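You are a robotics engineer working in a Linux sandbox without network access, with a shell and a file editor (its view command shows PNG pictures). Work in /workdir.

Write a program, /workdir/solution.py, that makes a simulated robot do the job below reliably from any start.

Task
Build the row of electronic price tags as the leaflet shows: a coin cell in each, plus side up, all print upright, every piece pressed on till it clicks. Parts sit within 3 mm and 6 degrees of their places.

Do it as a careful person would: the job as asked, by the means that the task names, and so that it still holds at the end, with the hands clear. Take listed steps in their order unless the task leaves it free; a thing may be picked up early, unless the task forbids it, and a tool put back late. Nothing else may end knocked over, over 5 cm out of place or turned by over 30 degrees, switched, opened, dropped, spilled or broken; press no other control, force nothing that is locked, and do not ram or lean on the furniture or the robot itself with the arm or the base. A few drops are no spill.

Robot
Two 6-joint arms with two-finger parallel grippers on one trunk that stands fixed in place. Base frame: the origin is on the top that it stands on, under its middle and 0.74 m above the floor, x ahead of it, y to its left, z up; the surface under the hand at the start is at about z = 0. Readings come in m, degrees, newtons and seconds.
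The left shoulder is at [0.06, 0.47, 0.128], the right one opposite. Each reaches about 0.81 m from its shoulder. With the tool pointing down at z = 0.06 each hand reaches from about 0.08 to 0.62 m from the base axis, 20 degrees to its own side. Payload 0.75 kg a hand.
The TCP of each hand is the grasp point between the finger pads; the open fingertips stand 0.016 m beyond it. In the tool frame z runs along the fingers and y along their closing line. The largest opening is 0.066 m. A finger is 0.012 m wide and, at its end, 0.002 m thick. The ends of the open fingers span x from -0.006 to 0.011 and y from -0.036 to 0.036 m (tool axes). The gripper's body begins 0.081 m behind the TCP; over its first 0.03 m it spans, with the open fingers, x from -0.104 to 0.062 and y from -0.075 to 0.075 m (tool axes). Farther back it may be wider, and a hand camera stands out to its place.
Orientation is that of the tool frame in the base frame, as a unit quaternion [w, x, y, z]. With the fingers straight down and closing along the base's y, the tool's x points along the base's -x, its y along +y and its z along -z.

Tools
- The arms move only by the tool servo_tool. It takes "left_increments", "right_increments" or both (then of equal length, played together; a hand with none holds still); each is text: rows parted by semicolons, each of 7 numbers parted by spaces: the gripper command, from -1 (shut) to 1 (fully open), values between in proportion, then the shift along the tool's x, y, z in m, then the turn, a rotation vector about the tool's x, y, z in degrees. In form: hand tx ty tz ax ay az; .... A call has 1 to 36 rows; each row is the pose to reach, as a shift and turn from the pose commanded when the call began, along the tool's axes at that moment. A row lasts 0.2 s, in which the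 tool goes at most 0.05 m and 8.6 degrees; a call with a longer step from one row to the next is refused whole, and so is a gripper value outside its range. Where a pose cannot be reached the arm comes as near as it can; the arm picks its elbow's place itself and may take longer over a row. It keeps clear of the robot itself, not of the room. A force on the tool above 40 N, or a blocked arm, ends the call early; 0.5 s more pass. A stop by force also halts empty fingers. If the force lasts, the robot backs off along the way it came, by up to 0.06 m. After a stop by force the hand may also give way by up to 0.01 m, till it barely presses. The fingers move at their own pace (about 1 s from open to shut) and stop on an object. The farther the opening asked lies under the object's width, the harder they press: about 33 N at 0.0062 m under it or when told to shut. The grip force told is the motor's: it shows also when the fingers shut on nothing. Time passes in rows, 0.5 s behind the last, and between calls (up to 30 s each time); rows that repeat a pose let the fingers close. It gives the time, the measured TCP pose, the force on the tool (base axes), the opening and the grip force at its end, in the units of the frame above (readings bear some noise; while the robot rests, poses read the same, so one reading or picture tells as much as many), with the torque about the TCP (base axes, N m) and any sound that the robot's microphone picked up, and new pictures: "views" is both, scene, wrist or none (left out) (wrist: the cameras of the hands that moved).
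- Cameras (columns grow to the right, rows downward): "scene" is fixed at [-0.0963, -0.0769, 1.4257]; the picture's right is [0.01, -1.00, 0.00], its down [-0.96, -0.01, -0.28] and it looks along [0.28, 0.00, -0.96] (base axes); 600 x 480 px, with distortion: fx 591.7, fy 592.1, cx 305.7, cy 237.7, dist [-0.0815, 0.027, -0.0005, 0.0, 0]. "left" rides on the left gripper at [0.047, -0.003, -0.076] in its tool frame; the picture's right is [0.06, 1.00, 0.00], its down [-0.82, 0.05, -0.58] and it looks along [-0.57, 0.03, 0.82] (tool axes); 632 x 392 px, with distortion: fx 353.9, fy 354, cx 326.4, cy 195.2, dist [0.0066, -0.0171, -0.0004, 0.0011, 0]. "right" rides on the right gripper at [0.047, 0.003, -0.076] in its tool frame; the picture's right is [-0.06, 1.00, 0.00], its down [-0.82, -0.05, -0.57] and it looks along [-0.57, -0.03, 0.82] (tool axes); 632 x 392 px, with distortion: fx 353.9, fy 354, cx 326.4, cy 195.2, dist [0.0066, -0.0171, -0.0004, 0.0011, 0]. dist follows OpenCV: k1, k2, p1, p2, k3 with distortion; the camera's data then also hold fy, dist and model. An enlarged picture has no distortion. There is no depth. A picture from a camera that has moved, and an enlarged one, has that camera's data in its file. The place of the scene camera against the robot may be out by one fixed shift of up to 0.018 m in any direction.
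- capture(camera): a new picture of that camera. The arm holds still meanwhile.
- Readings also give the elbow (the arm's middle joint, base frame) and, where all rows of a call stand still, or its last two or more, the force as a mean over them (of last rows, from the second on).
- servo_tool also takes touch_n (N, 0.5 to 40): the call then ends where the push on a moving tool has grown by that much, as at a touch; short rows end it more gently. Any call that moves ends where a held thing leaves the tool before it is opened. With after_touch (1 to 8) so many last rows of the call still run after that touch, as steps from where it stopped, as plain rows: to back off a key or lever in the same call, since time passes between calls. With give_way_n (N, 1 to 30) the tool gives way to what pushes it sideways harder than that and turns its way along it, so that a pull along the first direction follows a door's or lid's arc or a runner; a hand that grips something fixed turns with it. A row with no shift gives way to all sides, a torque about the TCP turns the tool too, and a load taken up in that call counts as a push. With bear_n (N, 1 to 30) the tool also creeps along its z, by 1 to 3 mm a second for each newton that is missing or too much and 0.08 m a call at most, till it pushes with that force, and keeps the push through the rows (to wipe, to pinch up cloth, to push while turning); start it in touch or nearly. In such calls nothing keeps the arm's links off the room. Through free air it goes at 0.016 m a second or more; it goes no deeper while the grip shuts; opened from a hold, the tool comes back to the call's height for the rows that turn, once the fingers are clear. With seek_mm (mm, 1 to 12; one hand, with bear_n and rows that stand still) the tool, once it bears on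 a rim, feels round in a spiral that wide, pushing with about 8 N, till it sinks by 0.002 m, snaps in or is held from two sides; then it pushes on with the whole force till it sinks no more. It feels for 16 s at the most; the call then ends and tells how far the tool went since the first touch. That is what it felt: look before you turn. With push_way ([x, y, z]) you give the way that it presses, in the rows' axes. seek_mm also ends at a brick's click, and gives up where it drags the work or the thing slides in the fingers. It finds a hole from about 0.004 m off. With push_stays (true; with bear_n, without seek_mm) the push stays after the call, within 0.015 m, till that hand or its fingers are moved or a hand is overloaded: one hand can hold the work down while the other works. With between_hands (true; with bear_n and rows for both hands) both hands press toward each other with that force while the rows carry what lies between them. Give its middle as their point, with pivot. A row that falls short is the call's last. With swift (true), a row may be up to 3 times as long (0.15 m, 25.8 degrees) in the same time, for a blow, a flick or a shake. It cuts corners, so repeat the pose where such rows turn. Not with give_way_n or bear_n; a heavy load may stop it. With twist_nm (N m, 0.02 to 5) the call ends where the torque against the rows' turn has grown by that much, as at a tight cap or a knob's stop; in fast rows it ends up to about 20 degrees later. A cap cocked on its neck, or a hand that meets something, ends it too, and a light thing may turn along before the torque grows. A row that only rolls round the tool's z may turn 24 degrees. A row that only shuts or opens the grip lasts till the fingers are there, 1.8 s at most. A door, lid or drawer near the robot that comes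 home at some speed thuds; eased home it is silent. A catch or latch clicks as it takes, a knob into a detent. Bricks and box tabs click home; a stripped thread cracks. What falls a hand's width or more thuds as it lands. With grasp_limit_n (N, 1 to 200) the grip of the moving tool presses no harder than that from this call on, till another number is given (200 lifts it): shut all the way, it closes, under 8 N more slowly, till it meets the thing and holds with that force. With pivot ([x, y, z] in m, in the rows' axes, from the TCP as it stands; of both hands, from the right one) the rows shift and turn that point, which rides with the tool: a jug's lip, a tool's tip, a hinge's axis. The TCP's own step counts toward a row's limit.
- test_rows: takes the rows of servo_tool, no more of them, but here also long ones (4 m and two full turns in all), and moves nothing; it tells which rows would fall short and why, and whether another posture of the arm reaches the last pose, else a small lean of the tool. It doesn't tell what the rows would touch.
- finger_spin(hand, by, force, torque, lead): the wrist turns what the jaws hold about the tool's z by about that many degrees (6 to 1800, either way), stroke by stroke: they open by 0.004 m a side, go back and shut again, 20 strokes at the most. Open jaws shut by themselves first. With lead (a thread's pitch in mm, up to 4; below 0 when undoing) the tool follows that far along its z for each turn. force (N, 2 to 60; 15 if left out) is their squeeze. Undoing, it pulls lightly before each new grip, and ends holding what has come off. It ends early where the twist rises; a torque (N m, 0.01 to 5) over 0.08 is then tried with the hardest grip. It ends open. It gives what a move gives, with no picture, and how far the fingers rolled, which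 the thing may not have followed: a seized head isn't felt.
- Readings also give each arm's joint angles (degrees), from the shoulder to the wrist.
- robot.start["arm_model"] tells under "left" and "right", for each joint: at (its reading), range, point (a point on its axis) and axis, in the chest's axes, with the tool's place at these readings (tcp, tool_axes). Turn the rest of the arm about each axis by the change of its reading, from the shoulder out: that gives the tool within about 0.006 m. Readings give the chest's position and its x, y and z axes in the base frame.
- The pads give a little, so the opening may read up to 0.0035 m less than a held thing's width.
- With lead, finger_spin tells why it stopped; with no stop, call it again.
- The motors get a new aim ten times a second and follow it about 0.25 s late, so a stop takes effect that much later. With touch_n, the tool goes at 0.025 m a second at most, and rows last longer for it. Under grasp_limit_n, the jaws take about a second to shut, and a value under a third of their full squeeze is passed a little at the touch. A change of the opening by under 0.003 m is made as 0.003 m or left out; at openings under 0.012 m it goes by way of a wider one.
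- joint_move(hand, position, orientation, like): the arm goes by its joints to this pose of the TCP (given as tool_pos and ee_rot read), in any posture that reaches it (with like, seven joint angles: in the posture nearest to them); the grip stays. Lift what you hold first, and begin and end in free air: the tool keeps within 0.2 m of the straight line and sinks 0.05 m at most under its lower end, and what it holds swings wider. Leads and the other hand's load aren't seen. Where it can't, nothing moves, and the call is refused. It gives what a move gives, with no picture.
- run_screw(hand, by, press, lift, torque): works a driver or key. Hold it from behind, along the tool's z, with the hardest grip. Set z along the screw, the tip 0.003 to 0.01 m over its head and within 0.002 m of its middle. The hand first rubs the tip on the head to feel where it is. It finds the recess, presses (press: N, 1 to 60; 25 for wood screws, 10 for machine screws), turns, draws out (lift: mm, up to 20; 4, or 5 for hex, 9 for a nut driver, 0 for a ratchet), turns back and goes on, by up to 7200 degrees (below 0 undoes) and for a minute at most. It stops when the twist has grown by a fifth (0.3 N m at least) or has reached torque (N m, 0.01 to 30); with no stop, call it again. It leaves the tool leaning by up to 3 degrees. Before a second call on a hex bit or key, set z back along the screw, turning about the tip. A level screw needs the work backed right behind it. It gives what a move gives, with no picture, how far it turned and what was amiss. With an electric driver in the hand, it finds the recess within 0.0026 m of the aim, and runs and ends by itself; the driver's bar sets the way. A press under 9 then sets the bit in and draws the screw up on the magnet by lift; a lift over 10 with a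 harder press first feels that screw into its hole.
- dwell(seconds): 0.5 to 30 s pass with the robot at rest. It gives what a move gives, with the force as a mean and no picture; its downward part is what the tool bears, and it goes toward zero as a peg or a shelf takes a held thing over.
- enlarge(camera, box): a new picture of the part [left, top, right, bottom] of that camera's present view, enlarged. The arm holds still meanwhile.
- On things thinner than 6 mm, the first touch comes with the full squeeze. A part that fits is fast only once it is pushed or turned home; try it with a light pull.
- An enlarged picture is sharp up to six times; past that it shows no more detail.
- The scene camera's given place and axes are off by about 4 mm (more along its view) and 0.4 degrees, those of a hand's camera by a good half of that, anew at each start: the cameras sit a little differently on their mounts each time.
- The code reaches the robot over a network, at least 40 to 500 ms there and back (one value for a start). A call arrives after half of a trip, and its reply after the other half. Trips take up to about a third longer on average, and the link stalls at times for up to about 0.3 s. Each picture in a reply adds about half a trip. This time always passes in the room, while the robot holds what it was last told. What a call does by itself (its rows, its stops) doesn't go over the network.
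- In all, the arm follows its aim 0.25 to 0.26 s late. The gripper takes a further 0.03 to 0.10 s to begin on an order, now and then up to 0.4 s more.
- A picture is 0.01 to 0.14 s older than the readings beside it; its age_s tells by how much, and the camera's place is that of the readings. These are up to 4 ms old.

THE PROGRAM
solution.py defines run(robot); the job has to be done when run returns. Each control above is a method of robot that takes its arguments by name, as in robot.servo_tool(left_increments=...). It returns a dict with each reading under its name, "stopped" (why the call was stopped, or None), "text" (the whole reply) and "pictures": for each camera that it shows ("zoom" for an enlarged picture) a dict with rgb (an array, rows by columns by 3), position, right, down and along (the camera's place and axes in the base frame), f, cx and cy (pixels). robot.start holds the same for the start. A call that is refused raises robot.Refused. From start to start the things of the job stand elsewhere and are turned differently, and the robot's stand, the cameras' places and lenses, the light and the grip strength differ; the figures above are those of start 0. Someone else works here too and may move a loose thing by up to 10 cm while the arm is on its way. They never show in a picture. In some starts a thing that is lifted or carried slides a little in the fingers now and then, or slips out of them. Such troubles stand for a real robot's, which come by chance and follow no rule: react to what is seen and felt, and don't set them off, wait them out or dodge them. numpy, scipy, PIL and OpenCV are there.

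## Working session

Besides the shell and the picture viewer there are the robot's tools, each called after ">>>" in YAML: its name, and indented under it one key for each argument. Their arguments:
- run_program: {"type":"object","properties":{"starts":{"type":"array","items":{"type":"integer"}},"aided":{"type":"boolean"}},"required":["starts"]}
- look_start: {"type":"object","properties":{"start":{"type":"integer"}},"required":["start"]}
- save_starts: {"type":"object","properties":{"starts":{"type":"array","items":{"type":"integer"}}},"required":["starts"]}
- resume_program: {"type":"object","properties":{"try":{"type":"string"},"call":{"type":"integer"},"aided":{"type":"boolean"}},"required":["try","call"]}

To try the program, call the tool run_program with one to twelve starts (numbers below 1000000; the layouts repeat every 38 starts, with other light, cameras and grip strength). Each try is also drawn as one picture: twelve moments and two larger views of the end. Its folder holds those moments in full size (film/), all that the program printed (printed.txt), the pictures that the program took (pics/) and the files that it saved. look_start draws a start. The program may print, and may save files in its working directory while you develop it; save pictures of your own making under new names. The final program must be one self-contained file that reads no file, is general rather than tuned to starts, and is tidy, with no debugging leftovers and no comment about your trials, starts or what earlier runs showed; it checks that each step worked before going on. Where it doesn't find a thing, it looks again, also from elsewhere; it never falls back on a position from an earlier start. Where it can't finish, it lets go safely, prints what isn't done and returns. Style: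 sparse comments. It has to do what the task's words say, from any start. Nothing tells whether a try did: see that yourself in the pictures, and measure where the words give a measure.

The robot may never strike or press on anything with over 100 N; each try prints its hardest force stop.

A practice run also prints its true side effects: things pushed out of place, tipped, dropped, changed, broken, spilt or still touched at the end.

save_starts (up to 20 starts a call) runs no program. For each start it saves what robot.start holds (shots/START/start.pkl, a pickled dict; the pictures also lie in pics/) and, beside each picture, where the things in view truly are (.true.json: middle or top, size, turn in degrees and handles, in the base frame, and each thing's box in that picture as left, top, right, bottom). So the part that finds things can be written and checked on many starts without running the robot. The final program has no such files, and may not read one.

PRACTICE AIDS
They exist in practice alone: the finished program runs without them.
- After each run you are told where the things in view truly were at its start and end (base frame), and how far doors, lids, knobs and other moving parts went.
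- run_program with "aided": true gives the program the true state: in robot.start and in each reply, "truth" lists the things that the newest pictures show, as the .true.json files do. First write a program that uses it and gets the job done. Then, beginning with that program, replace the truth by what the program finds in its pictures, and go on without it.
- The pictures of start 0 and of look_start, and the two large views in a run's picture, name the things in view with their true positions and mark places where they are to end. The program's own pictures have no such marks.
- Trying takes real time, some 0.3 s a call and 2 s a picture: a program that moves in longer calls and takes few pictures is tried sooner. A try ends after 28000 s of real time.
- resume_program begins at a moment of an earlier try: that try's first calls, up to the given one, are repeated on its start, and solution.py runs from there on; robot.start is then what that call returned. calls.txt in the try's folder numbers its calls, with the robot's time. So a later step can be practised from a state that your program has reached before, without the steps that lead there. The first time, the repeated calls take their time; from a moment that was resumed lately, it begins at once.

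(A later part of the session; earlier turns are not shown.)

>>> run_program:
  starts: [114,115,116,117,118,119,120,121,122,123,124,125]
  aided: true

```text
start 114: the program ran to its end; ended at 1101 s after 601 calls; force stops 0; side effects: none; picture: runs/033_start114/film.png
truly, at the start (base frame, m): tag rail middle [0.383, -0.052, 0.007], turned -92.0 degrees; coin cell middle [0.261, 0.078, 0.016], turned -85.0 degrees; coin cell middle [0.266, 0.028, 0.016], turned -85.0 degrees; coin cell middle [0.27, -0.022, 0.016], turned -85.0 degrees; coin cell middle [0.274, -0.071, 0.016], turned -85.0 degrees; end stop middle [0.173, 0.005, 0.008], turned -115.0 degrees; tag back middle [0.428, 0.277, 0.006], turned -83.0 degrees; noodle sauce tag front middle [0.255, -0.454, 0.005], turned 165.0 degrees; tag back middle [0.118, 0.196, 0.006], turned 153.0 degrees; pickled greens tag front middle [0.234, -0.349, 0.005], turned 151.0 degrees; sale flag middle [0.255, -0.266, 0.008], turned 105.0 degrees; tag back middle [0.274, 0.255, 0.006], turned -49.0 degrees; stock powder tag front middle [0.446, -0.45, 0.005], turned 175.0 degrees; tag back middle [0.128, 0.31, 0.006], turned -36.0 degrees; table salt tag front middle [0.141, -0.194, 0.005], turned 8.0 degrees; end stop middle [0.287, -0.137, 0.008], turned 32.0 degrees
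truly, at the end (base frame, m): tag rail middle [0.382, -0.053, 0.007], turned -93.0 degrees; end stop middle [0.391, 0.132, 0.015], turned 88.0 degrees; tag back middle [0.388, 0.082, 0.013], turned -93.0 degrees; noodle sauce tag front middle [0.388, 0.082, 0.021], turned -93.0 degrees; tag back middle [0.384, 0.004, 0.013], turned -93.0 degrees; pickled greens tag front middle [0.384, 0.004, 0.021], turned -93.0 degrees; sale flag middle [0.382, -0.053, 0.015], turned -93.0 degrees; tag back middle [0.379, -0.11, 0.013], turned -93.0 degrees; stock powder tag front middle [0.379, -0.11, 0.021], turned -92.0 degrees; tag back middle [0.375, -0.188, 0.013], turned -93.0 degrees; table salt tag front middle [0.375, -0.188, 0.021], turned -93.0 degrees; end stop middle [0.373, -0.238, 0.015], turned -93.0 degrees; price tag chart middle [0.627, -0.26, 0.133], turned -90.0 degrees

start 115: the program ran to its end; ended at 968 s after 517 calls; force stops 0; side effects: none; picture: runs/033_start115/film.png
truly, at the start (base frame, m): tag rail middle [0.361, -0.014, 0.007], turned -92.0 degrees; coin cell middle [0.232, 0.058, 0.016], turned -85.0 degrees; coin cell middle [0.237, 0.008, 0.016], turned -85.0 degrees; coin cell middle [0.241, -0.042, 0.016], turned -85.0 degrees; coin cell middle [0.246, -0.092, 0.016], turned -85.0 degrees; end stop middle [0.345, 0.3, 0.008], turned 69.0 degrees; tag back middle [0.134, -0.056, 0.006], turned -77.0 degrees; noodle sauce tag front middle [0.388, -0.493, 0.005], turned -86.0 degrees; tag back middle [0.07, 0.104, 0.006], turned 32.0 degrees; pickled greens tag front middle [0.42, -0.319, 0.005], turned -168.0 degrees; sale flag middle [0.16, -0.141, 0.008], turned -135.0 degrees; tag back middle [0.229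, 0.388, 0.006], turned -35.0 degrees; stock powder tag front middle [0.151, -0.233, 0.005], turned -132.0 degrees; table salt tag front middle [0.269, -0.224, 0.005], turned -4.0 degrees; end stop middle [0.274, -0.384, 0.008], turned -57.0 degrees; price tag leaflet middle [0.595, 0.24, 0.133], turned -94.0 degrees
truly, at the end (base frame, m): tag rail middle [0.355, -0.022, 0.007], turned -92.0 degrees; end stop middle [0.362, 0.162, 0.015], turned -91.0 degrees; noodle sauce tag front middle [0.361, 0.112, 0.021], turned -92.0 degrees; tag back middle [0.361, 0.112, 0.013], turned -93.0 degrees; pickled greens tag front middle [0.357, 0.035, 0.021], turned -92.0 degrees; tag back middle [0.357, 0.035, 0.013], turned -92.0 degrees; tag back middle [0.35, -0.157, 0.013], turned -93.0 degrees; table salt tag front middle [0.35, -0.157, 0.021], turned -92.0 degrees; end stop middle [0.348, -0.207, 0.015], turned 88.0 degrees; price tag chart middle [0.583, -0.247, 0.133], turned -92.0 degrees; price tag leaflet middle [0.595, 0.24, 0.133], turned -94.0 degrees

start 116: the program ran to its end; ended at 1116 s after 578 calls; force stops 0; side effects: none; picture: runs/033_start116/film.png
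truly, at the start (base frame, m): tag rail middle [0.372, -0.082, 0.007], turned -91.0 degrees; coin cell middle [0.277, 0.057, 0.016], turned -94.0 degrees; coin cell middle [0.273, 0.007, 0.016], turned -94.0 degrees; coin cell middle [0.27, -0.042, 0.016], turned -94.0 degrees; coin cell middle [0.266, -0.092, 0.016], turned -94.0 degrees; end stop middle [0.172, -0.03, 0.008], turned 148.0 degrees; tag back middle [0.103, 0.165, 0.006], turned -65.0 degrees; noodle sauce tag front middle [0.145, -0.293, 0.005], turned -108.0 degrees; tag back middle [0.479, 0.339, 0.006], turned -88.0 degrees; pickled greens tag front middle [0.17, -0.166, 0.005], turned -90.0 degrees; sale flag middle [0.465, -0.06, 0.008], turned 53.0 degrees; tag back middle [0.351, 0.409, 0.006], turned -8.0 degrees; stock powder tag front middle [0.45, -0.229, 0.006], turned 162.0 degrees; tag back middle [0.223, 0.144, 0.006], turned -144.0 degrees; table salt tag front middle [0.221, -0.552, 0.005], turned -34.0 degrees; end stop middle [0.478, -0.37, 0.008], turned -175.0 degrees
truly, at the end (base frame, m): tag rail middle [0.372, -0.082, 0.007], turned -91.0 degrees; end stop middle [0.368, -0.267, 0.015], turned -91.0 degrees; tag back middle [0.373, -0.025, 0.013], turned -92.0 degrees; noodle sauce tag front middle [0.375, 0.053, 0.021], turned -91.0 degrees; tag back middle [0.369, -0.217, 0.013], turned -91.0 degrees; pickled greens tag front middle [0.373, -0.025, 0.021], turned -91.0 degrees; sale flag middle [0.372, -0.082, 0.015], turned -92.0 degrees; tag back middle [0.371, -0.139, 0.013], turned -91.0 degrees; stock powder tag front middle [0.371, -0.139, 0.021], turned -91.0 degrees; tag back middle [0.375, 0.053, 0.013], turned -91.0 degrees; table salt tag front middle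 [0.369, -0.217, 0.021], turned -91.0 degrees; end stop middle [0.376, 0.103, 0.015], turned 90.0 degrees

start 117: the program ran to its end; ended at 1156 s after 570 calls; force stops 0; side effects: none; picture: runs/033_start117/film.png
truly, at the start (base frame, m): tag rail middle [0.117, 0.003, 0.004], turned -92.0 degrees; coin cell middle [0.203, 0.135, 0.016], turned -89.0 degrees; coin cell middle [0.204, 0.085, 0.016], turned -89.0 degrees; coin cell middle [0.205, 0.035, 0.016], turned -89.0 degrees; coin cell middle [0.206, -0.015, 0.016], turned -89.0 degrees; end stop middle [0.431, 0.05, 0.008], turned -82.0 degrees; tag back middle [0.312, 0.304, 0.006], turned -74.0 degrees; noodle sauce tag front middle [0.433, -0.056, 0.005], turned -115.0 degrees; tag back middle [0.304, 0.464, 0.006], turned -82.0 degrees; pickled greens tag front middle [0.231, -0.246, 0.005], turned 175.0 degrees; sale flag middle [0.285, -0.369, 0.008], turned 99.0 degrees; stock powder tag front middle [0.426, -0.218, 0.005], turned 83.0 degrees; tag back middle [0.301, -0.021, 0.009], turned -161.0 degrees; table salt tag front middle [0.413, -0.341, 0.005], turned 26.0 degrees; end stop middle [0.237, -0.423, 0.008], turned -58.0 degrees; rubber mat middle [0.334, 0.004, 0.002], turned -90.0 degrees
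truly, at the end (base frame, m): tag rail middle [0.117, 0.01, 0.004], turned -93.0 degrees; end stop middle [0.126, 0.195, 0.012], turned 88.0 degrees; tag back middle [0.124, 0.145, 0.01], turned -93.0 degrees; noodle sauce tag front middle [0.124, 0.145, 0.018], turned -93.0 degrees; tag back middle [0.12, 0.067, 0.01], turned -93.0 degrees; pickled greens tag front middle [0.12, 0.067, 0.018], turned -93.0 degrees; sale flag middle [0.117, 0.01, 0.012], turned -93.0 degrees; stock powder tag front middle [0.115, -0.047, 0.018], turned -93.0 degrees; tag back middle [0.115, -0.047, 0.01], turned -93.0 degrees; price tag leaflet middle [0.569, 0.246, 0.133], turned -90.0 degrees; price tag chart middle [0.613, -0.232, 0.133], turned -91.0 degrees

start 118: the program ran to its end; ended at 1195 s after 630 calls; force stops 0; side effects: none; picture: runs/033_start118/film.png
truly, at the start (base frame, m): tag rail middle [0.346, -0.031, 0.007], turned 89.0 degrees; coin cell middle [0.262, 0.07, 0.016], turned -92.0 degrees; coin cell middle [0.26, 0.02, 0.016], turned -92.0 degrees; coin cell middle [0.259, -0.03, 0.016], turned -92.0 degrees; coin cell middle [0.257, -0.08, 0.016], turned -92.0 degrees; end stop middle [0.228, 0.353, 0.008], turned 179.0 degrees; tag back middle [0.193, 0.195, 0.006], turned -86.0 degrees; noodle sauce tag front middle [0.428, -0.181, 0.006], turned -159.0 degrees; tag back middle [0.414, 0.318, 0.006], turned 116.0 degrees; pickled greens tag front middle [0.23, -0.279, 0.005], turned 6.0 degrees; sale flag middle [0.456, 0.003, 0.008], turned 39.0 degrees; tag back middle [0.261, 0.487, 0.006], turned -48.0 degrees; stock powder tag front middle [0.306, -0.45, 0.005], turned 97.0 degrees; tag back middle [0.422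, 0.183, 0.007], turned -71.0 degrees; table salt tag front middle [0.228, -0.171, 0.005], turned 98.0 degrees; end stop middle [0.422, -0.345, 0.008], turned -174.0 degrees
truly, at the end (base frame, m): tag rail middle [0.338, -0.03, 0.007], turned 87.0 degrees; end stop middle [0.228, 0.353, 0.008], turned 179.0 degrees; tag back middle [0.336, -0.087, 0.013], turned -93.0 degrees; noodle sauce tag front middle [0.344, 0.105, 0.021], turned -92.0 degrees; tag back middle [0.341, 0.027, 0.013], turned -93.0 degrees; pickled greens tag front middle [0.341, 0.027, 0.021], turned -92.0 degrees; sale flag middle [0.338, -0.03, 0.015], turned -93.0 degrees; tag back middle [0.332, -0.165, 0.013], turned -93.0 degrees; stock powder tag front middle [0.336, -0.087, 0.021], turned -93.0 degrees; tag back middle [0.344, 0.105, 0.013], turned -92.0 degrees; table salt tag front middle [0.332, -0.165, 0.021], turned -93.0 degrees; end stop middle [0.33, -0.215, 0.015], turned -93.0 degrees; price tag leaflet middle [0.618, 0.252, 0.133], turned -85.0 degrees; price tag chart middle [0.633, -0.236, 0.133], turned -91.0 degrees
Stopped: a part or the rail can't be found. Not fitted: stop

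start 119: the program ran to its end; ended at 1137 s after 532 calls; force stops 0; side effects: none; picture: runs/033_start119/film.png
truly, at the start (base frame, m): tag rail middle [0.286, 0.001, 0.007], turned -89.0 degrees; coin cell middle [0.175, 0.061, 0.016], turned -85.0 degrees; coin cell middle [0.179, 0.011, 0.016], turned -85.0 degrees; coin cell middle [0.183, -0.038, 0.016], turned -85.0 degrees; coin cell middle [0.188, -0.088, 0.016], turned -85.0 degrees; end stop middle [0.191, 0.464, 0.008], turned 89.0 degrees; tag back middle [0.179, 0.246, 0.006], turned 6.0 degrees; noodle sauce tag front middle [0.361, -0.035, 0.006], turned -14.0 degrees; tag back middle [-0.014, 0.154, 0.006], turned -143.0 degrees; pickled greens tag front middle [0.031, -0.21, 0.005], turned -104.0 degrees; sale flag middle [0.142, -0.304, 0.008], turned 38.0 degrees; tag back middle [0.284, 0.308, 0.006], turned 51.0 degrees; stock powder tag front middle [0.225, -0.466, 0.005], turned 31.0 degrees; tag back middle [0.373, 0.409, 0.006], turned -167.0 degrees; table salt tag front middle [0.376, -0.194, 0.005], turned 64.0 degrees; end stop middle [0.325, -0.336, 0.008], turned 53.0 degrees
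truly, at the end (base frame, m): tag rail middle [0.287, -0.001, 0.007], turned -89.0 degrees; end stop middle [0.285, 0.184, 0.015], turned -89.0 degrees; tag back middle [0.286, 0.056, 0.013], turned -89.0 degrees; noodle sauce tag front middle [0.285, 0.134, 0.021], turned -90.0 degrees; tag back middle [0.285, 0.134, 0.013], turned -90.0 degrees; pickled greens tag front middle [0.286, 0.056, 0.021], turned -89.0 degrees; sale flag middle [0.287, -0.001, 0.015], turned -89.0 degrees; tag back middle [0.287, -0.058, 0.013], turned -90.0 degrees; stock powder tag front middle [0.287, -0.058, 0.021], turned -89.0 degrees; tag back middle [0.288, -0.136, 0.013], turned -89.0 degrees; table salt tag front middle [0.288, -0.136, 0.021], turned -89.0 degrees; end stop middle [0.288, -0.186, 0.015], turned -90.0 degrees; price tag chart middle [0.532, -0.256, 0.133], turned -90.0 degrees; price tag leaflet middle [0.537, 0.243, 0.133], turned -90.0 degrees

start 120: the program ran to its end; ended at 959 s after 563 calls; force stops 0; side effects: none; picture: runs/033_start120/film.png
truly, at the start (base frame, m): tag rail middle [0.369, -0.01, 0.007], turned -88.0 degrees; coin cell middle [0.244, -0.009, 0.016], turned -91.0 degrees; coin cell middle [0.243, -0.059, 0.016], turned -91.0 degrees; coin cell middle [0.241, -0.109, 0.016], turned -91.0 degrees; coin cell middle [0.24, -0.159, 0.016], turned -91.0 degrees; end stop middle [0.376, 0.295, 0.008], turned -78.0 degrees; tag back middle [0.039, 0.141, 0.006], turned -150.0 degrees; noodle sauce tag front middle [0.413, -0.298, 0.005], turned 115.0 degrees; tag back middle [0.222, 0.216, 0.006], turned -152.0 degrees; pickled greens tag front middle [0.102, -0.181, 0.005], turned 34.0 degrees; sale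 flag middle [0.292, -0.383, 0.008], turned 168.0 degrees; tag back middle [0.229, 0.096, 0.006], turned -45.0 degrees; stock powder tag front middle [0.412, -0.431, 0.005], turned 161.0 degrees; tag back middle [0.492, -0.001, 0.006], turned 83.0 degrees; table salt tag front middle [0.308, -0.465, 0.005], turned -148.0 degrees; end stop middle [0.497, -0.199, 0.008], turned 173.0 degrees
truly, at the end (base frame, m): tag rail middle [0.364, -0.011, 0.007], turned -89.0 degrees; end stop middle [0.36, 0.174, 0.015], turned 92.0 degrees; tag back middle [0.363, 0.046, 0.013], turned -89.0 degrees; noodle sauce tag front middle [0.361, 0.124, 0.021], turned -90.0 degrees; tag back middle [0.361, 0.124, 0.013], turned -89.0 degrees; pickled greens tag front middle [0.363, 0.046, 0.021], turned -89.0 degrees; sale flag middle [0.364, -0.011, 0.015], turned -89.0 degrees; tag back middle [0.365, -0.068, 0.013], turned -89.0 degrees; stock powder tag front middle [0.365, -0.068, 0.021], turned -89.0 degrees; tag back middle [0.367, -0.146, 0.013], turned -88.0 degrees; table salt tag front middle [0.367, -0.146, 0.021], turned -88.0 degrees; end stop middle [0.368, -0.196, 0.015], turned 90.0 degrees; price tag chart middle [0.66, -0.304, 0.133], turned -89.0 degrees

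start 121: the program ran to its end; ended at 1132 s after 628 calls; force stops 0; side effects: none; picture: runs/033_start121/film.png
truly, at the start (base frame, m): tag rail middle [0.41, 0.043, 0.006], turned 86.0 degrees; coin cell middle [0.22, 0.075, 0.016], turned -90.0 degrees; coin cell middle [0.22, 0.025, 0.016], turned -90.0 degrees; coin cell middle [0.22, -0.025, 0.016], turned -90.0 degrees; coin cell middle [0.22, -0.075, 0.016], turned -90.0 degrees; end stop middle [0.274, -0.063, 0.008], turned -172.0 degrees; tag back middle [0.305, 0.326, 0.006], turned 132.0 degrees; noodle sauce tag front middle [0.117, -0.066, 0.005], turned -128.0 degrees; tag back middle [0.212, 0.212, 0.006], turned 37.0 degrees; pickled greens tag front middle [0.396, -0.443, 0.005], turned 150.0 degrees; sale flag middle [0.437, -0.512, 0.008], turned 100.0 degrees; tag back middle [0.247, 0.135, 0.006], turned -2.0 degrees; stock powder tag front middle [0.311, -0.295, 0.005], turned -36.0 degrees; tag back middle [0.188, 0.382, 0.006], turned 87.0 degrees; table salt tag front middle [0.132, -0.311, 0.005], turned 161.0 degrees; end stop middle [0.405, -0.315, 0.008], turned 171.0 degrees
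truly, at the end (base frame, m): tag rail middle [0.413, 0.036, 0.006], turned 85.0 degrees; end stop middle [0.398, -0.148, 0.016], turned 85.0 degrees; tag back middle [0.424, 0.171, 0.011], turned -95.0 degrees; noodle sauce tag front middle [0.425, 0.171, 0.019], turned -95.0 degrees; tag back middle [0.409, -0.021, 0.012], turned -95.0 degrees; pickled greens tag front middle [0.419, 0.093, 0.02], turned -95.0 degrees; sale flag middle [0.413, 0.036, 0.015], turned -94.0 degrees; tag back middle [0.418, 0.093, 0.012], turned -95.0 degrees; stock powder tag front middle [0.409, -0.021, 0.02], turned -94.0 degrees; tag back middle [0.402, -0.098, 0.013], turned -94.0 degrees; table salt tag front middle [0.403, -0.098, 0.021], turned -95.0 degrees; end stop middle [0.429, 0.221, 0.014], turned -94.0 degrees; price tag leaflet middle [0.581, 0.255, 0.133], turned -87.0 degrees; price tag chart middle [0.58, -0.239, 0.133], turned -96.0 degrees

start 122: the program ran to its end; ended at 954 s after 539 calls; force stops 0; side effects: none; picture: runs/033_start122/film.png
truly, at the start (base frame, m): tag rail middle [0.348, 0.008, 0.007], turned -86.0 degrees; coin cell middle [0.226, 0.102, 0.016], turned -90.0 degrees; coin cell middle [0.226, 0.052, 0.016], turned -90.0 degrees; coin cell middle [0.226, 0.002, 0.016], turned -90.0 degrees; coin cell middle [0.227, -0.048, 0.016], turned -90.0 degrees; end stop middle [0.401, 0.363, 0.008], turned 29.0 degrees; tag back middle [0.033, 0.277, 0.006], turned -153.0 degrees; noodle sauce tag front middle [0.269, -0.308, 0.005], turned 85.0 degrees; tag back middle [0.178, 0.257, 0.006], turned 32.0 degrees; pickled greens tag front middle [0.305, -0.412, 0.005], turned -89.0 degrees; sale flag middle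 [0.425, -0.073, 0.008], turned -18.0 degrees; tag back middle [0.421, 0.244, 0.006], turned -4.0 degrees; stock powder tag front middle [0.101, -0.075, 0.005], turned 114.0 degrees; tag back middle [0.288, 0.486, 0.006], turned 137.0 degrees; table salt tag front middle [0.387, -0.331, 0.005], turned -169.0 degrees; end stop middle [0.238, -0.113, 0.008], turned 50.0 degrees
truly, at the end (base frame, m): tag rail middle [0.346, -0.007, 0.007], turned -86.0 degrees; end stop middle [0.335, 0.178, 0.015], turned 94.0 degrees; tag back middle [0.354, -0.141, 0.013], turned -87.0 degrees; noodle sauce tag front middle [0.338, 0.128, 0.021], turned -87.0 degrees; tag back middle [0.338, 0.128, 0.013], turned -87.0 degrees; pickled greens tag front middle [0.342, 0.05, 0.021], turned -86.0 degrees; sale flag middle [0.346, -0.007, 0.015], turned -87.0 degrees; tag back middle [0.349, -0.063, 0.013], turned -87.0 degrees; stock powder tag front middle [0.349, -0.063, 0.021], turned -87.0 degrees; tag back middle [0.342, 0.05, 0.013], turned -87.0 degrees; table salt tag front middle [0.354, -0.141, 0.021], turned -86.0 degrees; end stop middle [0.357, -0.191, 0.015], turned 93.0 degrees; price tag leaflet middle [0.59, 0.265, 0.133], turned -95.0 degrees; header card middle [0.305, 0.845, 0.046], turned 0.0 degrees

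start 123: the program ran to its end; ended at 1004 s after 563 calls; force stops 0; side effects: none; picture: runs/033_start123/film.png
truly, at the start (base frame, m): tag rail middle [0.383, -0.019, 0.007], turned -88.0 degrees; coin cell middle [0.225, 0.135, 0.016], turned -82.0 degrees; coin cell middle [0.232, 0.086, 0.016], turned -82.0 degrees; coin cell middle [0.239, 0.036, 0.016], turned -82.0 degrees; coin cell middle [0.247, -0.013, 0.016], turned -82.0 degrees; end stop middle [0.315, 0.155, 0.01], turned -68.0 degrees; tag back middle [0.304, 0.299, 0.006], turned 173.0 degrees; noodle sauce tag front middle [0.207, -0.239, 0.005], turned -25.0 degrees; tag back middle [0.344, 0.459, 0.006], turned -73.0 degrees; pickled greens tag front middle [0.16, -0.1, 0.005], turned 22.0 degrees; sale flag middle [0.516, -0.022, 0.008], turned -12.0 degrees; tag back middle [0.462, 0.431, 0.006], turned 160.0 degrees; stock powder tag front middle [0.318, -0.238, 0.006], turned -103.0 degrees; tag back middle [0.455, 0.103, 0.007], turned 70.0 degrees; table salt tag front middle [0.106, -0.189, 0.005], turned -177.0 degrees; end stop middle [0.331, -0.023, 0.011], turned -11.0 degrees
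truly, at the end (base frame, m): tag rail middle [0.381, -0.018, 0.007], turned -88.0 degrees; end stop middle [0.373, 0.167, 0.015], turned -87.0 degrees; tag back middle [0.375, 0.117, 0.013], turned -88.0 degrees; noodle sauce tag front middle [0.375, 0.117, 0.021], turned -88.0 degrees; tag back middle [0.378, 0.039, 0.013], turned -88.0 degrees; pickled greens tag front middle [0.378, 0.039, 0.021], turned -87.0 degrees; sale flag middle [0.381, -0.018, 0.015], turned -88.0 degrees; tag back middle [0.386, -0.153, 0.013], turned -88.0 degrees; stock powder tag front middle [0.383, -0.075, 0.021], turned -88.0 degrees; tag back middle [0.383, -0.075, 0.013], turned -88.0 degrees; table salt tag front middle [0.386, -0.153, 0.021], turned -88.0 degrees; end stop middle [0.388, -0.203, 0.015], turned -88.0 degrees; price tag chart middle [0.621, -0.277, 0.133], turned -90.0 degrees; header card middle [0.355, 0.845, 0.046], turned 0.0 degrees; price tag leaflet middle [0.628, 0.232, 0.133], turned -93.0 degrees

start 124: the program ran to its end; ended at 1060 s after 588 calls; force stops 0; side effects: none; picture: runs/033_start124/film.png
truly, at the start (base frame, m): tag rail middle [0.308, 0.071, 0.007], turned -91.0 degrees; coin cell middle [0.2, 0.05, 0.016], turned -114.0 degrees; coin cell middle [0.18, 0.004, 0.016], turned -114.0 degrees; coin cell middle [0.159, -0.041, 0.016], turned -114.0 degrees; coin cell middle [0.139, -0.087, 0.016], turned -114.0 degrees; end stop middle [0.373, 0.125, 0.01], turned -79.0 degrees; tag back middle [0.192, 0.448, 0.006], turned -113.0 degrees; noodle sauce tag front middle [0.174, -0.281, 0.005], turned -130.0 degrees; tag back middle [0.107, 0.167, 0.006], turned 88.0 degrees; pickled greens tag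 front middle [0.321, -0.407, 0.005], turned -141.0 degrees; sale flag middle [0.22, -0.49, 0.008], turned 64.0 degrees; stock powder tag front middle [0.298, -0.285, 0.005], turned 118.0 degrees; tag back middle [0.222, 0.254, 0.007], turned -32.0 degrees; table salt tag front middle [0.162, -0.162, 0.005], turned 4.0 degrees; end stop middle [0.087, -0.321, 0.008], turned -43.0 degrees; rubber mat middle [0.308, 0.071, 0.002], turned -91.0 degrees
truly, at the end (base frame, m): tag rail middle [0.304, 0.07, 0.007], turned -91.0 degrees; end stop middle [0.306, 0.255, 0.015], turned 90.0 degrees; tag back middle [0.302, -0.065, 0.013], turned -91.0 degrees; noodle sauce tag front middle [0.305, 0.205, 0.021], turned -90.0 degrees; tag back middle [0.303, 0.013, 0.013], turned -91.0 degrees; pickled greens tag front middle [0.304, 0.127, 0.021], turned -91.0 degrees; sale flag middle [0.304, 0.07, 0.015], turned -91.0 degrees; tag back middle [0.304, 0.127, 0.013], turned -91.0 degrees; stock powder tag front middle [0.303, 0.013, 0.021], turned -91.0 degrees; tag back middle [0.305, 0.205, 0.013], turned -90.0 degrees; table salt tag front middle [0.302, -0.065, 0.021], turned -91.0 degrees; end stop middle [0.302, -0.115, 0.015], turned 88.0 degrees; price tag leaflet middle [0.549, 0.247, 0.133], turned -90.0 degrees; price tag chart middle [0.542, -0.225, 0.133], turned -88.0 degrees

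start 125: the program ran to its end; ended at 1209 s after 554 calls; force stops 0; side effects: none; picture: runs/033_start125/film.png
truly, at the start (base frame, m): tag rail middle [0.434, -0.06, 0.007], turned -107.0 degrees; coin cell middle [0.292, 0.031, 0.016], turned -93.0 degrees; coin cell middle [0.29, -0.019, 0.016], turned -93.0 degrees; coin cell middle [0.287, -0.069, 0.016], turned -93.0 degrees; coin cell middle [0.284, -0.119, 0.016], turned -93.0 degrees; end stop middle [0.131, -0.014, 0.008], turned 24.0 degrees; tag back middle [0.475, 0.289, 0.006], turned -19.0 degrees; noodle sauce tag front middle [0.276, -0.271, 0.005], turned 82.0 degrees; tag back middle [0.26, 0.131, 0.006], turned 157.0 degrees; pickled greens tag front middle [0.419, -0.519, 0.005], turned 154.0 degrees; sale flag middle [0.433, -0.411, 0.008], turned 33.0 degrees; tag back middle [0.379, 0.325, 0.006], turned -147.0 degrees; stock powder tag front middle [0.209, -0.223, 0.005], turned 89.0 degrees; tag back middle [0.348, 0.196, 0.007], turned 95.0 degrees; table salt tag front middle [0.184, -0.37, 0.005], turned 151.0 degrees; end stop middle [0.236, -0.491, 0.008], turned -128.0 degrees
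truly, at the end (base frame, m): tag rail middle [0.428, -0.062, 0.007], turned -108.0 degrees; coin cell middle [0.415, -0.104, 0.013], turned -107.0 degrees; coin cell middle [0.39, -0.179, 0.013], turned -106.0 degrees; coin cell middle [0.474, 0.078, 0.013], turned -107.0 degrees; coin cell middle [0.383, -0.049, 0.006], turned -108.0 degrees; end stop middle [0.131, -0.014, 0.008], turned 24.0 degrees; tag back middle [0.411, -0.116, 0.013], turned -108.0 degrees; noodle sauce tag front middle [0.276, -0.271, 0.005], turned 82.0 degrees; tag back middle [0.47, 0.067, 0.013], turned -107.0 degrees; pickled greens tag front middle [0.419, -0.519, 0.005], turned 154.0 degrees; sale flag middle [0.433, -0.411, 0.008], turned 33.0 degrees; tag back middle [0.387, -0.19, 0.013], turned -108.0 degrees; stock powder tag front middle [0.209, -0.223, 0.005], turned 89.0 degrees; tag back middle [0.446, -0.007, 0.013], turned -108.0 degrees; table salt tag front middle [0.184, -0.37, 0.005], turned 151.0 degrees; end stop middle [0.236, -0.491, 0.008], turned -128.0 degrees
Stopped: a part or the rail can't be found. Not fitted: cell, orange, green, red, black, flag, stop, stop
```

```bash
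cd /workdir; ls; ls dev src; wc -l src/*.py; cd dev; python3 sm.py 33 2>&1 | tail -60
```

```text
__pycache__
dev
pics
runs
shots
solution.py
src
start0
dev:
_e.py
a2.py
a3.py
a4.py
build.sh
cal.py
cal2.py
cal3.py
cal4.py
cells.sh
drag.py
e1.py
e2.py
e3.py
e4.py
fault.py
fault2.py
fault3.py
ins.sh
ins2.sh
karm.py
kin.py
lg.sh
lib.py
log.py
m.png
m2.png
mock.py
mont.py
mv.py
pv.py
pw.py
pz.py
rec.py
rect.py
rp.py
sm.py
sub.py
sv.py
t1.py
t10.py
t11.py
t12.py
t13.py
t14.py
t15.py
t16.py
t17.py
t18.py
t19.py
t2.py
t20.py
t21.py
t22.py
t23.py
t24.py
t25.py
t26.py
t27.py
t28.py
t29.py
t3.py
t30.py
t31.py
t32.py
t33.py
t34.py
t35.py
t36.py
t37.py
t38.py
t39.py
t4.py
t40.py
t41.py
t42.py
t43.py
t44.py
t45.py
t46.py
t47.py
t48.py
t5.py
t6.py
t7.py
t8.py
t9.py
tab.py
tab2.py
x1.py
x2.py
x3.py
x4.py
x5.py
x6.py
x7.py
x8.py
xlib.py

src:
a_base.py
b_models.py
c_fit.py
d_belief.py
e_arm.py
f_room.py
g_find.py
h_eyes.py
i_job.py
  103 src/a_base.py
  127 src/b_models.py
  259 src/c_fit.py
  104 src/d_belief.py
  213 src/e_arm.py
   88 src/f_room.py
  152 src/g_find.py
  238 src/h_eyes.py
  605 src/i_job.py
 1889 total
033_start114 599 calls: 60:ba 3/1/3 88:ba 3/1/1 R 140:ba 3/1/2 R 190:ba 3/1/2 219:ce 3/1/0 (0.0 -0.4 0 y 0 t 0) 246:ce 3/1/0 (0.1 -0.7 0 y 0 t 0) 274:ce 3/1/0 (-0.1 -0.1 0 y 0 t 0) 307:ce 5/1/0 (-1.0 -0.4 0 y 0 t 0) 
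  395 M a black part didn't go home 425:re 3/1/1 450:bl 3/1/1 474:gr 3/1/1 R 519:or 3/1/3 546:fl 3/1/3 572:st 3/1/3 597:st 3/1/1
033_start115 515 calls: 58:ba 3/1/1 95:ba 5/1/3 125:ba 3/1/3 R 177:ba 3/1/3 218:ce 7/1/0 (-1.0 -0.5 0 y 0 t 0) 245:ce 3/1/0 (0.1 0.3 0 y 0 t 0) 276:ce 4/1/0 (-0.1 -0.1 0 y 0 t 0) 306:ce 4/1/0 (-0.0 -0.4 0 y 2 t 0) 331:re 3/1/3 359:bl 4/1/2 386:gr 3/1/3 R 436:or 5/1/2 462:fl 3/1/3 486:st 3/1/1 513:st 3/1/3
033_start116 576 calls: 60:ba 3/1/3 88:ba 3/1/2 R 142:ba 3/1/1 
  152 LOSE back [0.432 0.334 0.002] R 200:ba 3/1/2 241:ce 7/1/0 (0.0 0.1 0 y 0 t 0) 268:ce 3/1/0 (0.0 -1.2 0 y 1 t 0) 298:ce 3/1/0 (0.0 -0.2 0 y 0 t 0) 353:ce 7/3/0 (-0.0 -0.6 0 y 1 t 0) 376:gr 3/1/1 410:re 6/1/2 434:bl 3/1/1 R 477:or 3/1/1 506:fl 4/1/2 530:st 3/1/2 R 574:st 3/1/3
033_start117 568 calls: 59:ba 3/1/3 90:ba 3/1/3 121:ba 3/1/1 R 173:ba 3/1/1 202:ce 3/1/0 (-1.1 0.6 0 y -1 t 0) 229:ce 3/1/0 (0.1 -0.7 0 y 3 t 0) 275:ce 3/4/0 (0.0 -0.4 0 y -3 t 0) 302:ce 3/1/0 (-0.1 0.9 0 y -1 t 0) 326:gr 3/1/2 352:re 3/1/3 380:or 4/1/2 R 465:bl 3/8/2 490:fl 3/1/2 515:st 3/1/3 R 566:st 4/1/3
033_start118 627 calls: 59:ba 3/1/2 R 
  64 M a part lies otherwise than it seemed R 
  66 M a part lies otherwise than it seemed R 
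  68 M a part lies otherwise than it seemed R 
  68 M a back part is out of reach R 
  70 M a part lies otherwise than it seemed R 
  72 M a part lies otherwise than it seemed R 
  72 M a back part is out of reach R 152:ba 3/1/2 R 
  154 M a back part is out of reach 207:ba 3/1/3 
  216 LOSE back [0.371 0.295 0. ] 245:ba 3/1/2 274:ce 3/1/0 (-1.0 -0.6 0 y 0 t 0) 304:ce 4/1/0 (-0.0 -0.2 0 y 0 t 0) 332:ce 3/1/0 (0.0 0.1 0 y 0 t 0) 362:ce 4/1/0 (0.0 -0.2 0 y 1 t 0) 385:re 3/1/3 410:gr 3/1/2 490:bl 3/9/3 517:or 3/1/3 544:fl 4/1/1 569:st 3/1/3
033_start119 530 calls: 61:ba 3/1/4 89:ba 3/1/1 122:ba 3/1/3 R 170:ba 3/1/2 202:ce 4/1/0 (-1.0 1.0 0 y 0 t 0) 235:ce 5/1/0 (0.0 0.0 0 y -1 t 0) 299:ce 6/5/0 (1.0 0.0 0 y -1 t 0) 329:ce 4/1/0 (0.0 -1.0 0 y 1 t 0) 354:or 3/1/1 381:gr 3/1/2 408:re 4/1/1 435:bl 4/1/1 460:fl 3/1/2 485:st 3/1/3 R 528:st 3/1/3
033_start120 561 calls: 59:ba 3/1/2 89:ba 3/1/3 125:ba 5/1/2 R 187:ba 4/1/3 219:ce 4/1/0 (0.0 0.9 0 y 2 t 0) 252:ce 5/1/0 (0.0 0.2 0 y 0 t 0) 279:ce 3/1/0 (-0.0 -0.8 0 y -2 t 0) R 347:ce 5/2/0 (1.0 -0.5 0 y -1 t 0) 371:re 3/1/2 397:bl 3/1/3 423:gr 3/1/3 R 477:or 4/2/3 503:fl 3/1/2 533:st 4/1/1 559:st 3/1/2
033_start121 628 calls: 59:ba 3/1/2 87:ba 3/1/1 115:ba 3/1/2 R 170:ba 3/2/2 199:ce 3/1/0 (0.3 1.8 3 y 1 t 3) 230:ce 4/1/0 (-0.3 -0.0 1 y 0 t 3) 
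  246 LOSE cell [ 0.223 -0.024 0.014] 
  247 M a grasp missed 276:ce 5/1/0 (-0.5 -0.9 1 y 0 t 3) 306:ce 3/1/0 (0.1 0.9 2 y 1 t 3) 335:re 3/1/3 365:or 4/1/3 R 410:bl 3/1/1 R 493:gr 6/1/1 R 538:fl 3/1/2 578:st 4/2/7 R 624:st 4/1/2
033_start122 537 calls: 60:ba 3/1/3 89:ba 3/1/2 121:ba 3/1/4 R 172:ba 3/1/3 201:ce 3/1/0 (-0.7 0.5 0 y 0 t 0) 228:ce 3/1/0 (0.1 -0.1 0 y -1 t 0) 256:ce 3/1/0 (-0.4 -0.7 0 y 0 t 0) 289:ce 5/1/0 (-1.2 -0.1 0 y 1 t 0) 323:re 6/1/3 350:bl 4/1/1 394:gr 3/4/3 R 
  399 LOSE orange [ 0.264 -0.308 0.001] 
  409 M notthere R 458:or 3/1/3 484:fl 3/1/2 510:st 3/1/3 535:st 3/1/1
033_start123 561 calls: 67:ba 4/1/4 98:ba 4/1/1 125:ba 4/1/1 R 
  131 M a part lies otherwise than it seemed R 179:ba 4/1/1 208:ce 3/1/0 (-0.9 0.7 0 y 0 t 0) 238:ce 4/1/0 (-1.0 0.5 0 y 0 t 0) 266:ce 3/1/0 (0.9 0.1 0 y 0 t 0) 293:ce 3/1/0 (-1.1 -0.6 0 y 0 t 0) 319:re 3/1/4 343:bl 3/1/1 369:gr 3/1/3 R 414:or 3/1/3 R 467:fl 3/1/3 499:st 3/2/3 559:st 3/2/1
033_start124 586 calls: 
  35 LOSE back [0.223 0.255 0.001] 
  39 M notthere 67:ba 3/1/4 97:ba 3/1/3 130:ba 4/1/2 
  139 LOSE back [0.241 0.455 0. ] R 188:ba 3/1/2 238:ce 4/4/0 (-0.0 -0.2 0 y 0 t 0) 277:ce 5/2/0 (-0.0 -0.6 0 y 1 t 0) 307:ce 4/1/0 (0.0 -0.2 0 y 0 t 0) 335:ce 3/1/0 (-1.0 0.1 0 y 0 t 0) 362:re 3/1/1 390:bl 3/1/1 416:gr 3/1/3 R 460:or 3/1/2 R 505:fl 3/1/2 537:st 5/1/2 R 584:st 3/1/1
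033_start125 553 calls: 59:ba 3/1/2 
  64 LOSE back [0.472 0.288 0. ] 
  68 M notthere 95:ba 4/1/1 R 154:ba 3/1/3 R 202:ba 3/1/1 234:ce 4/1/0 (0.2 -0.0 0 y 2 t 0) 261:ce 3/1/0 (1.0 0.3 0 y 2 t 0) 298:ce 6/1/0 (-0.4 0.5 0 y 1 t 0) 
  317 !! row 7 (right hand): the held thing left the tool; the com 
  317 M the part slipped 
  328 LOSE cell [ 0.455 -0.043 0.051]
```

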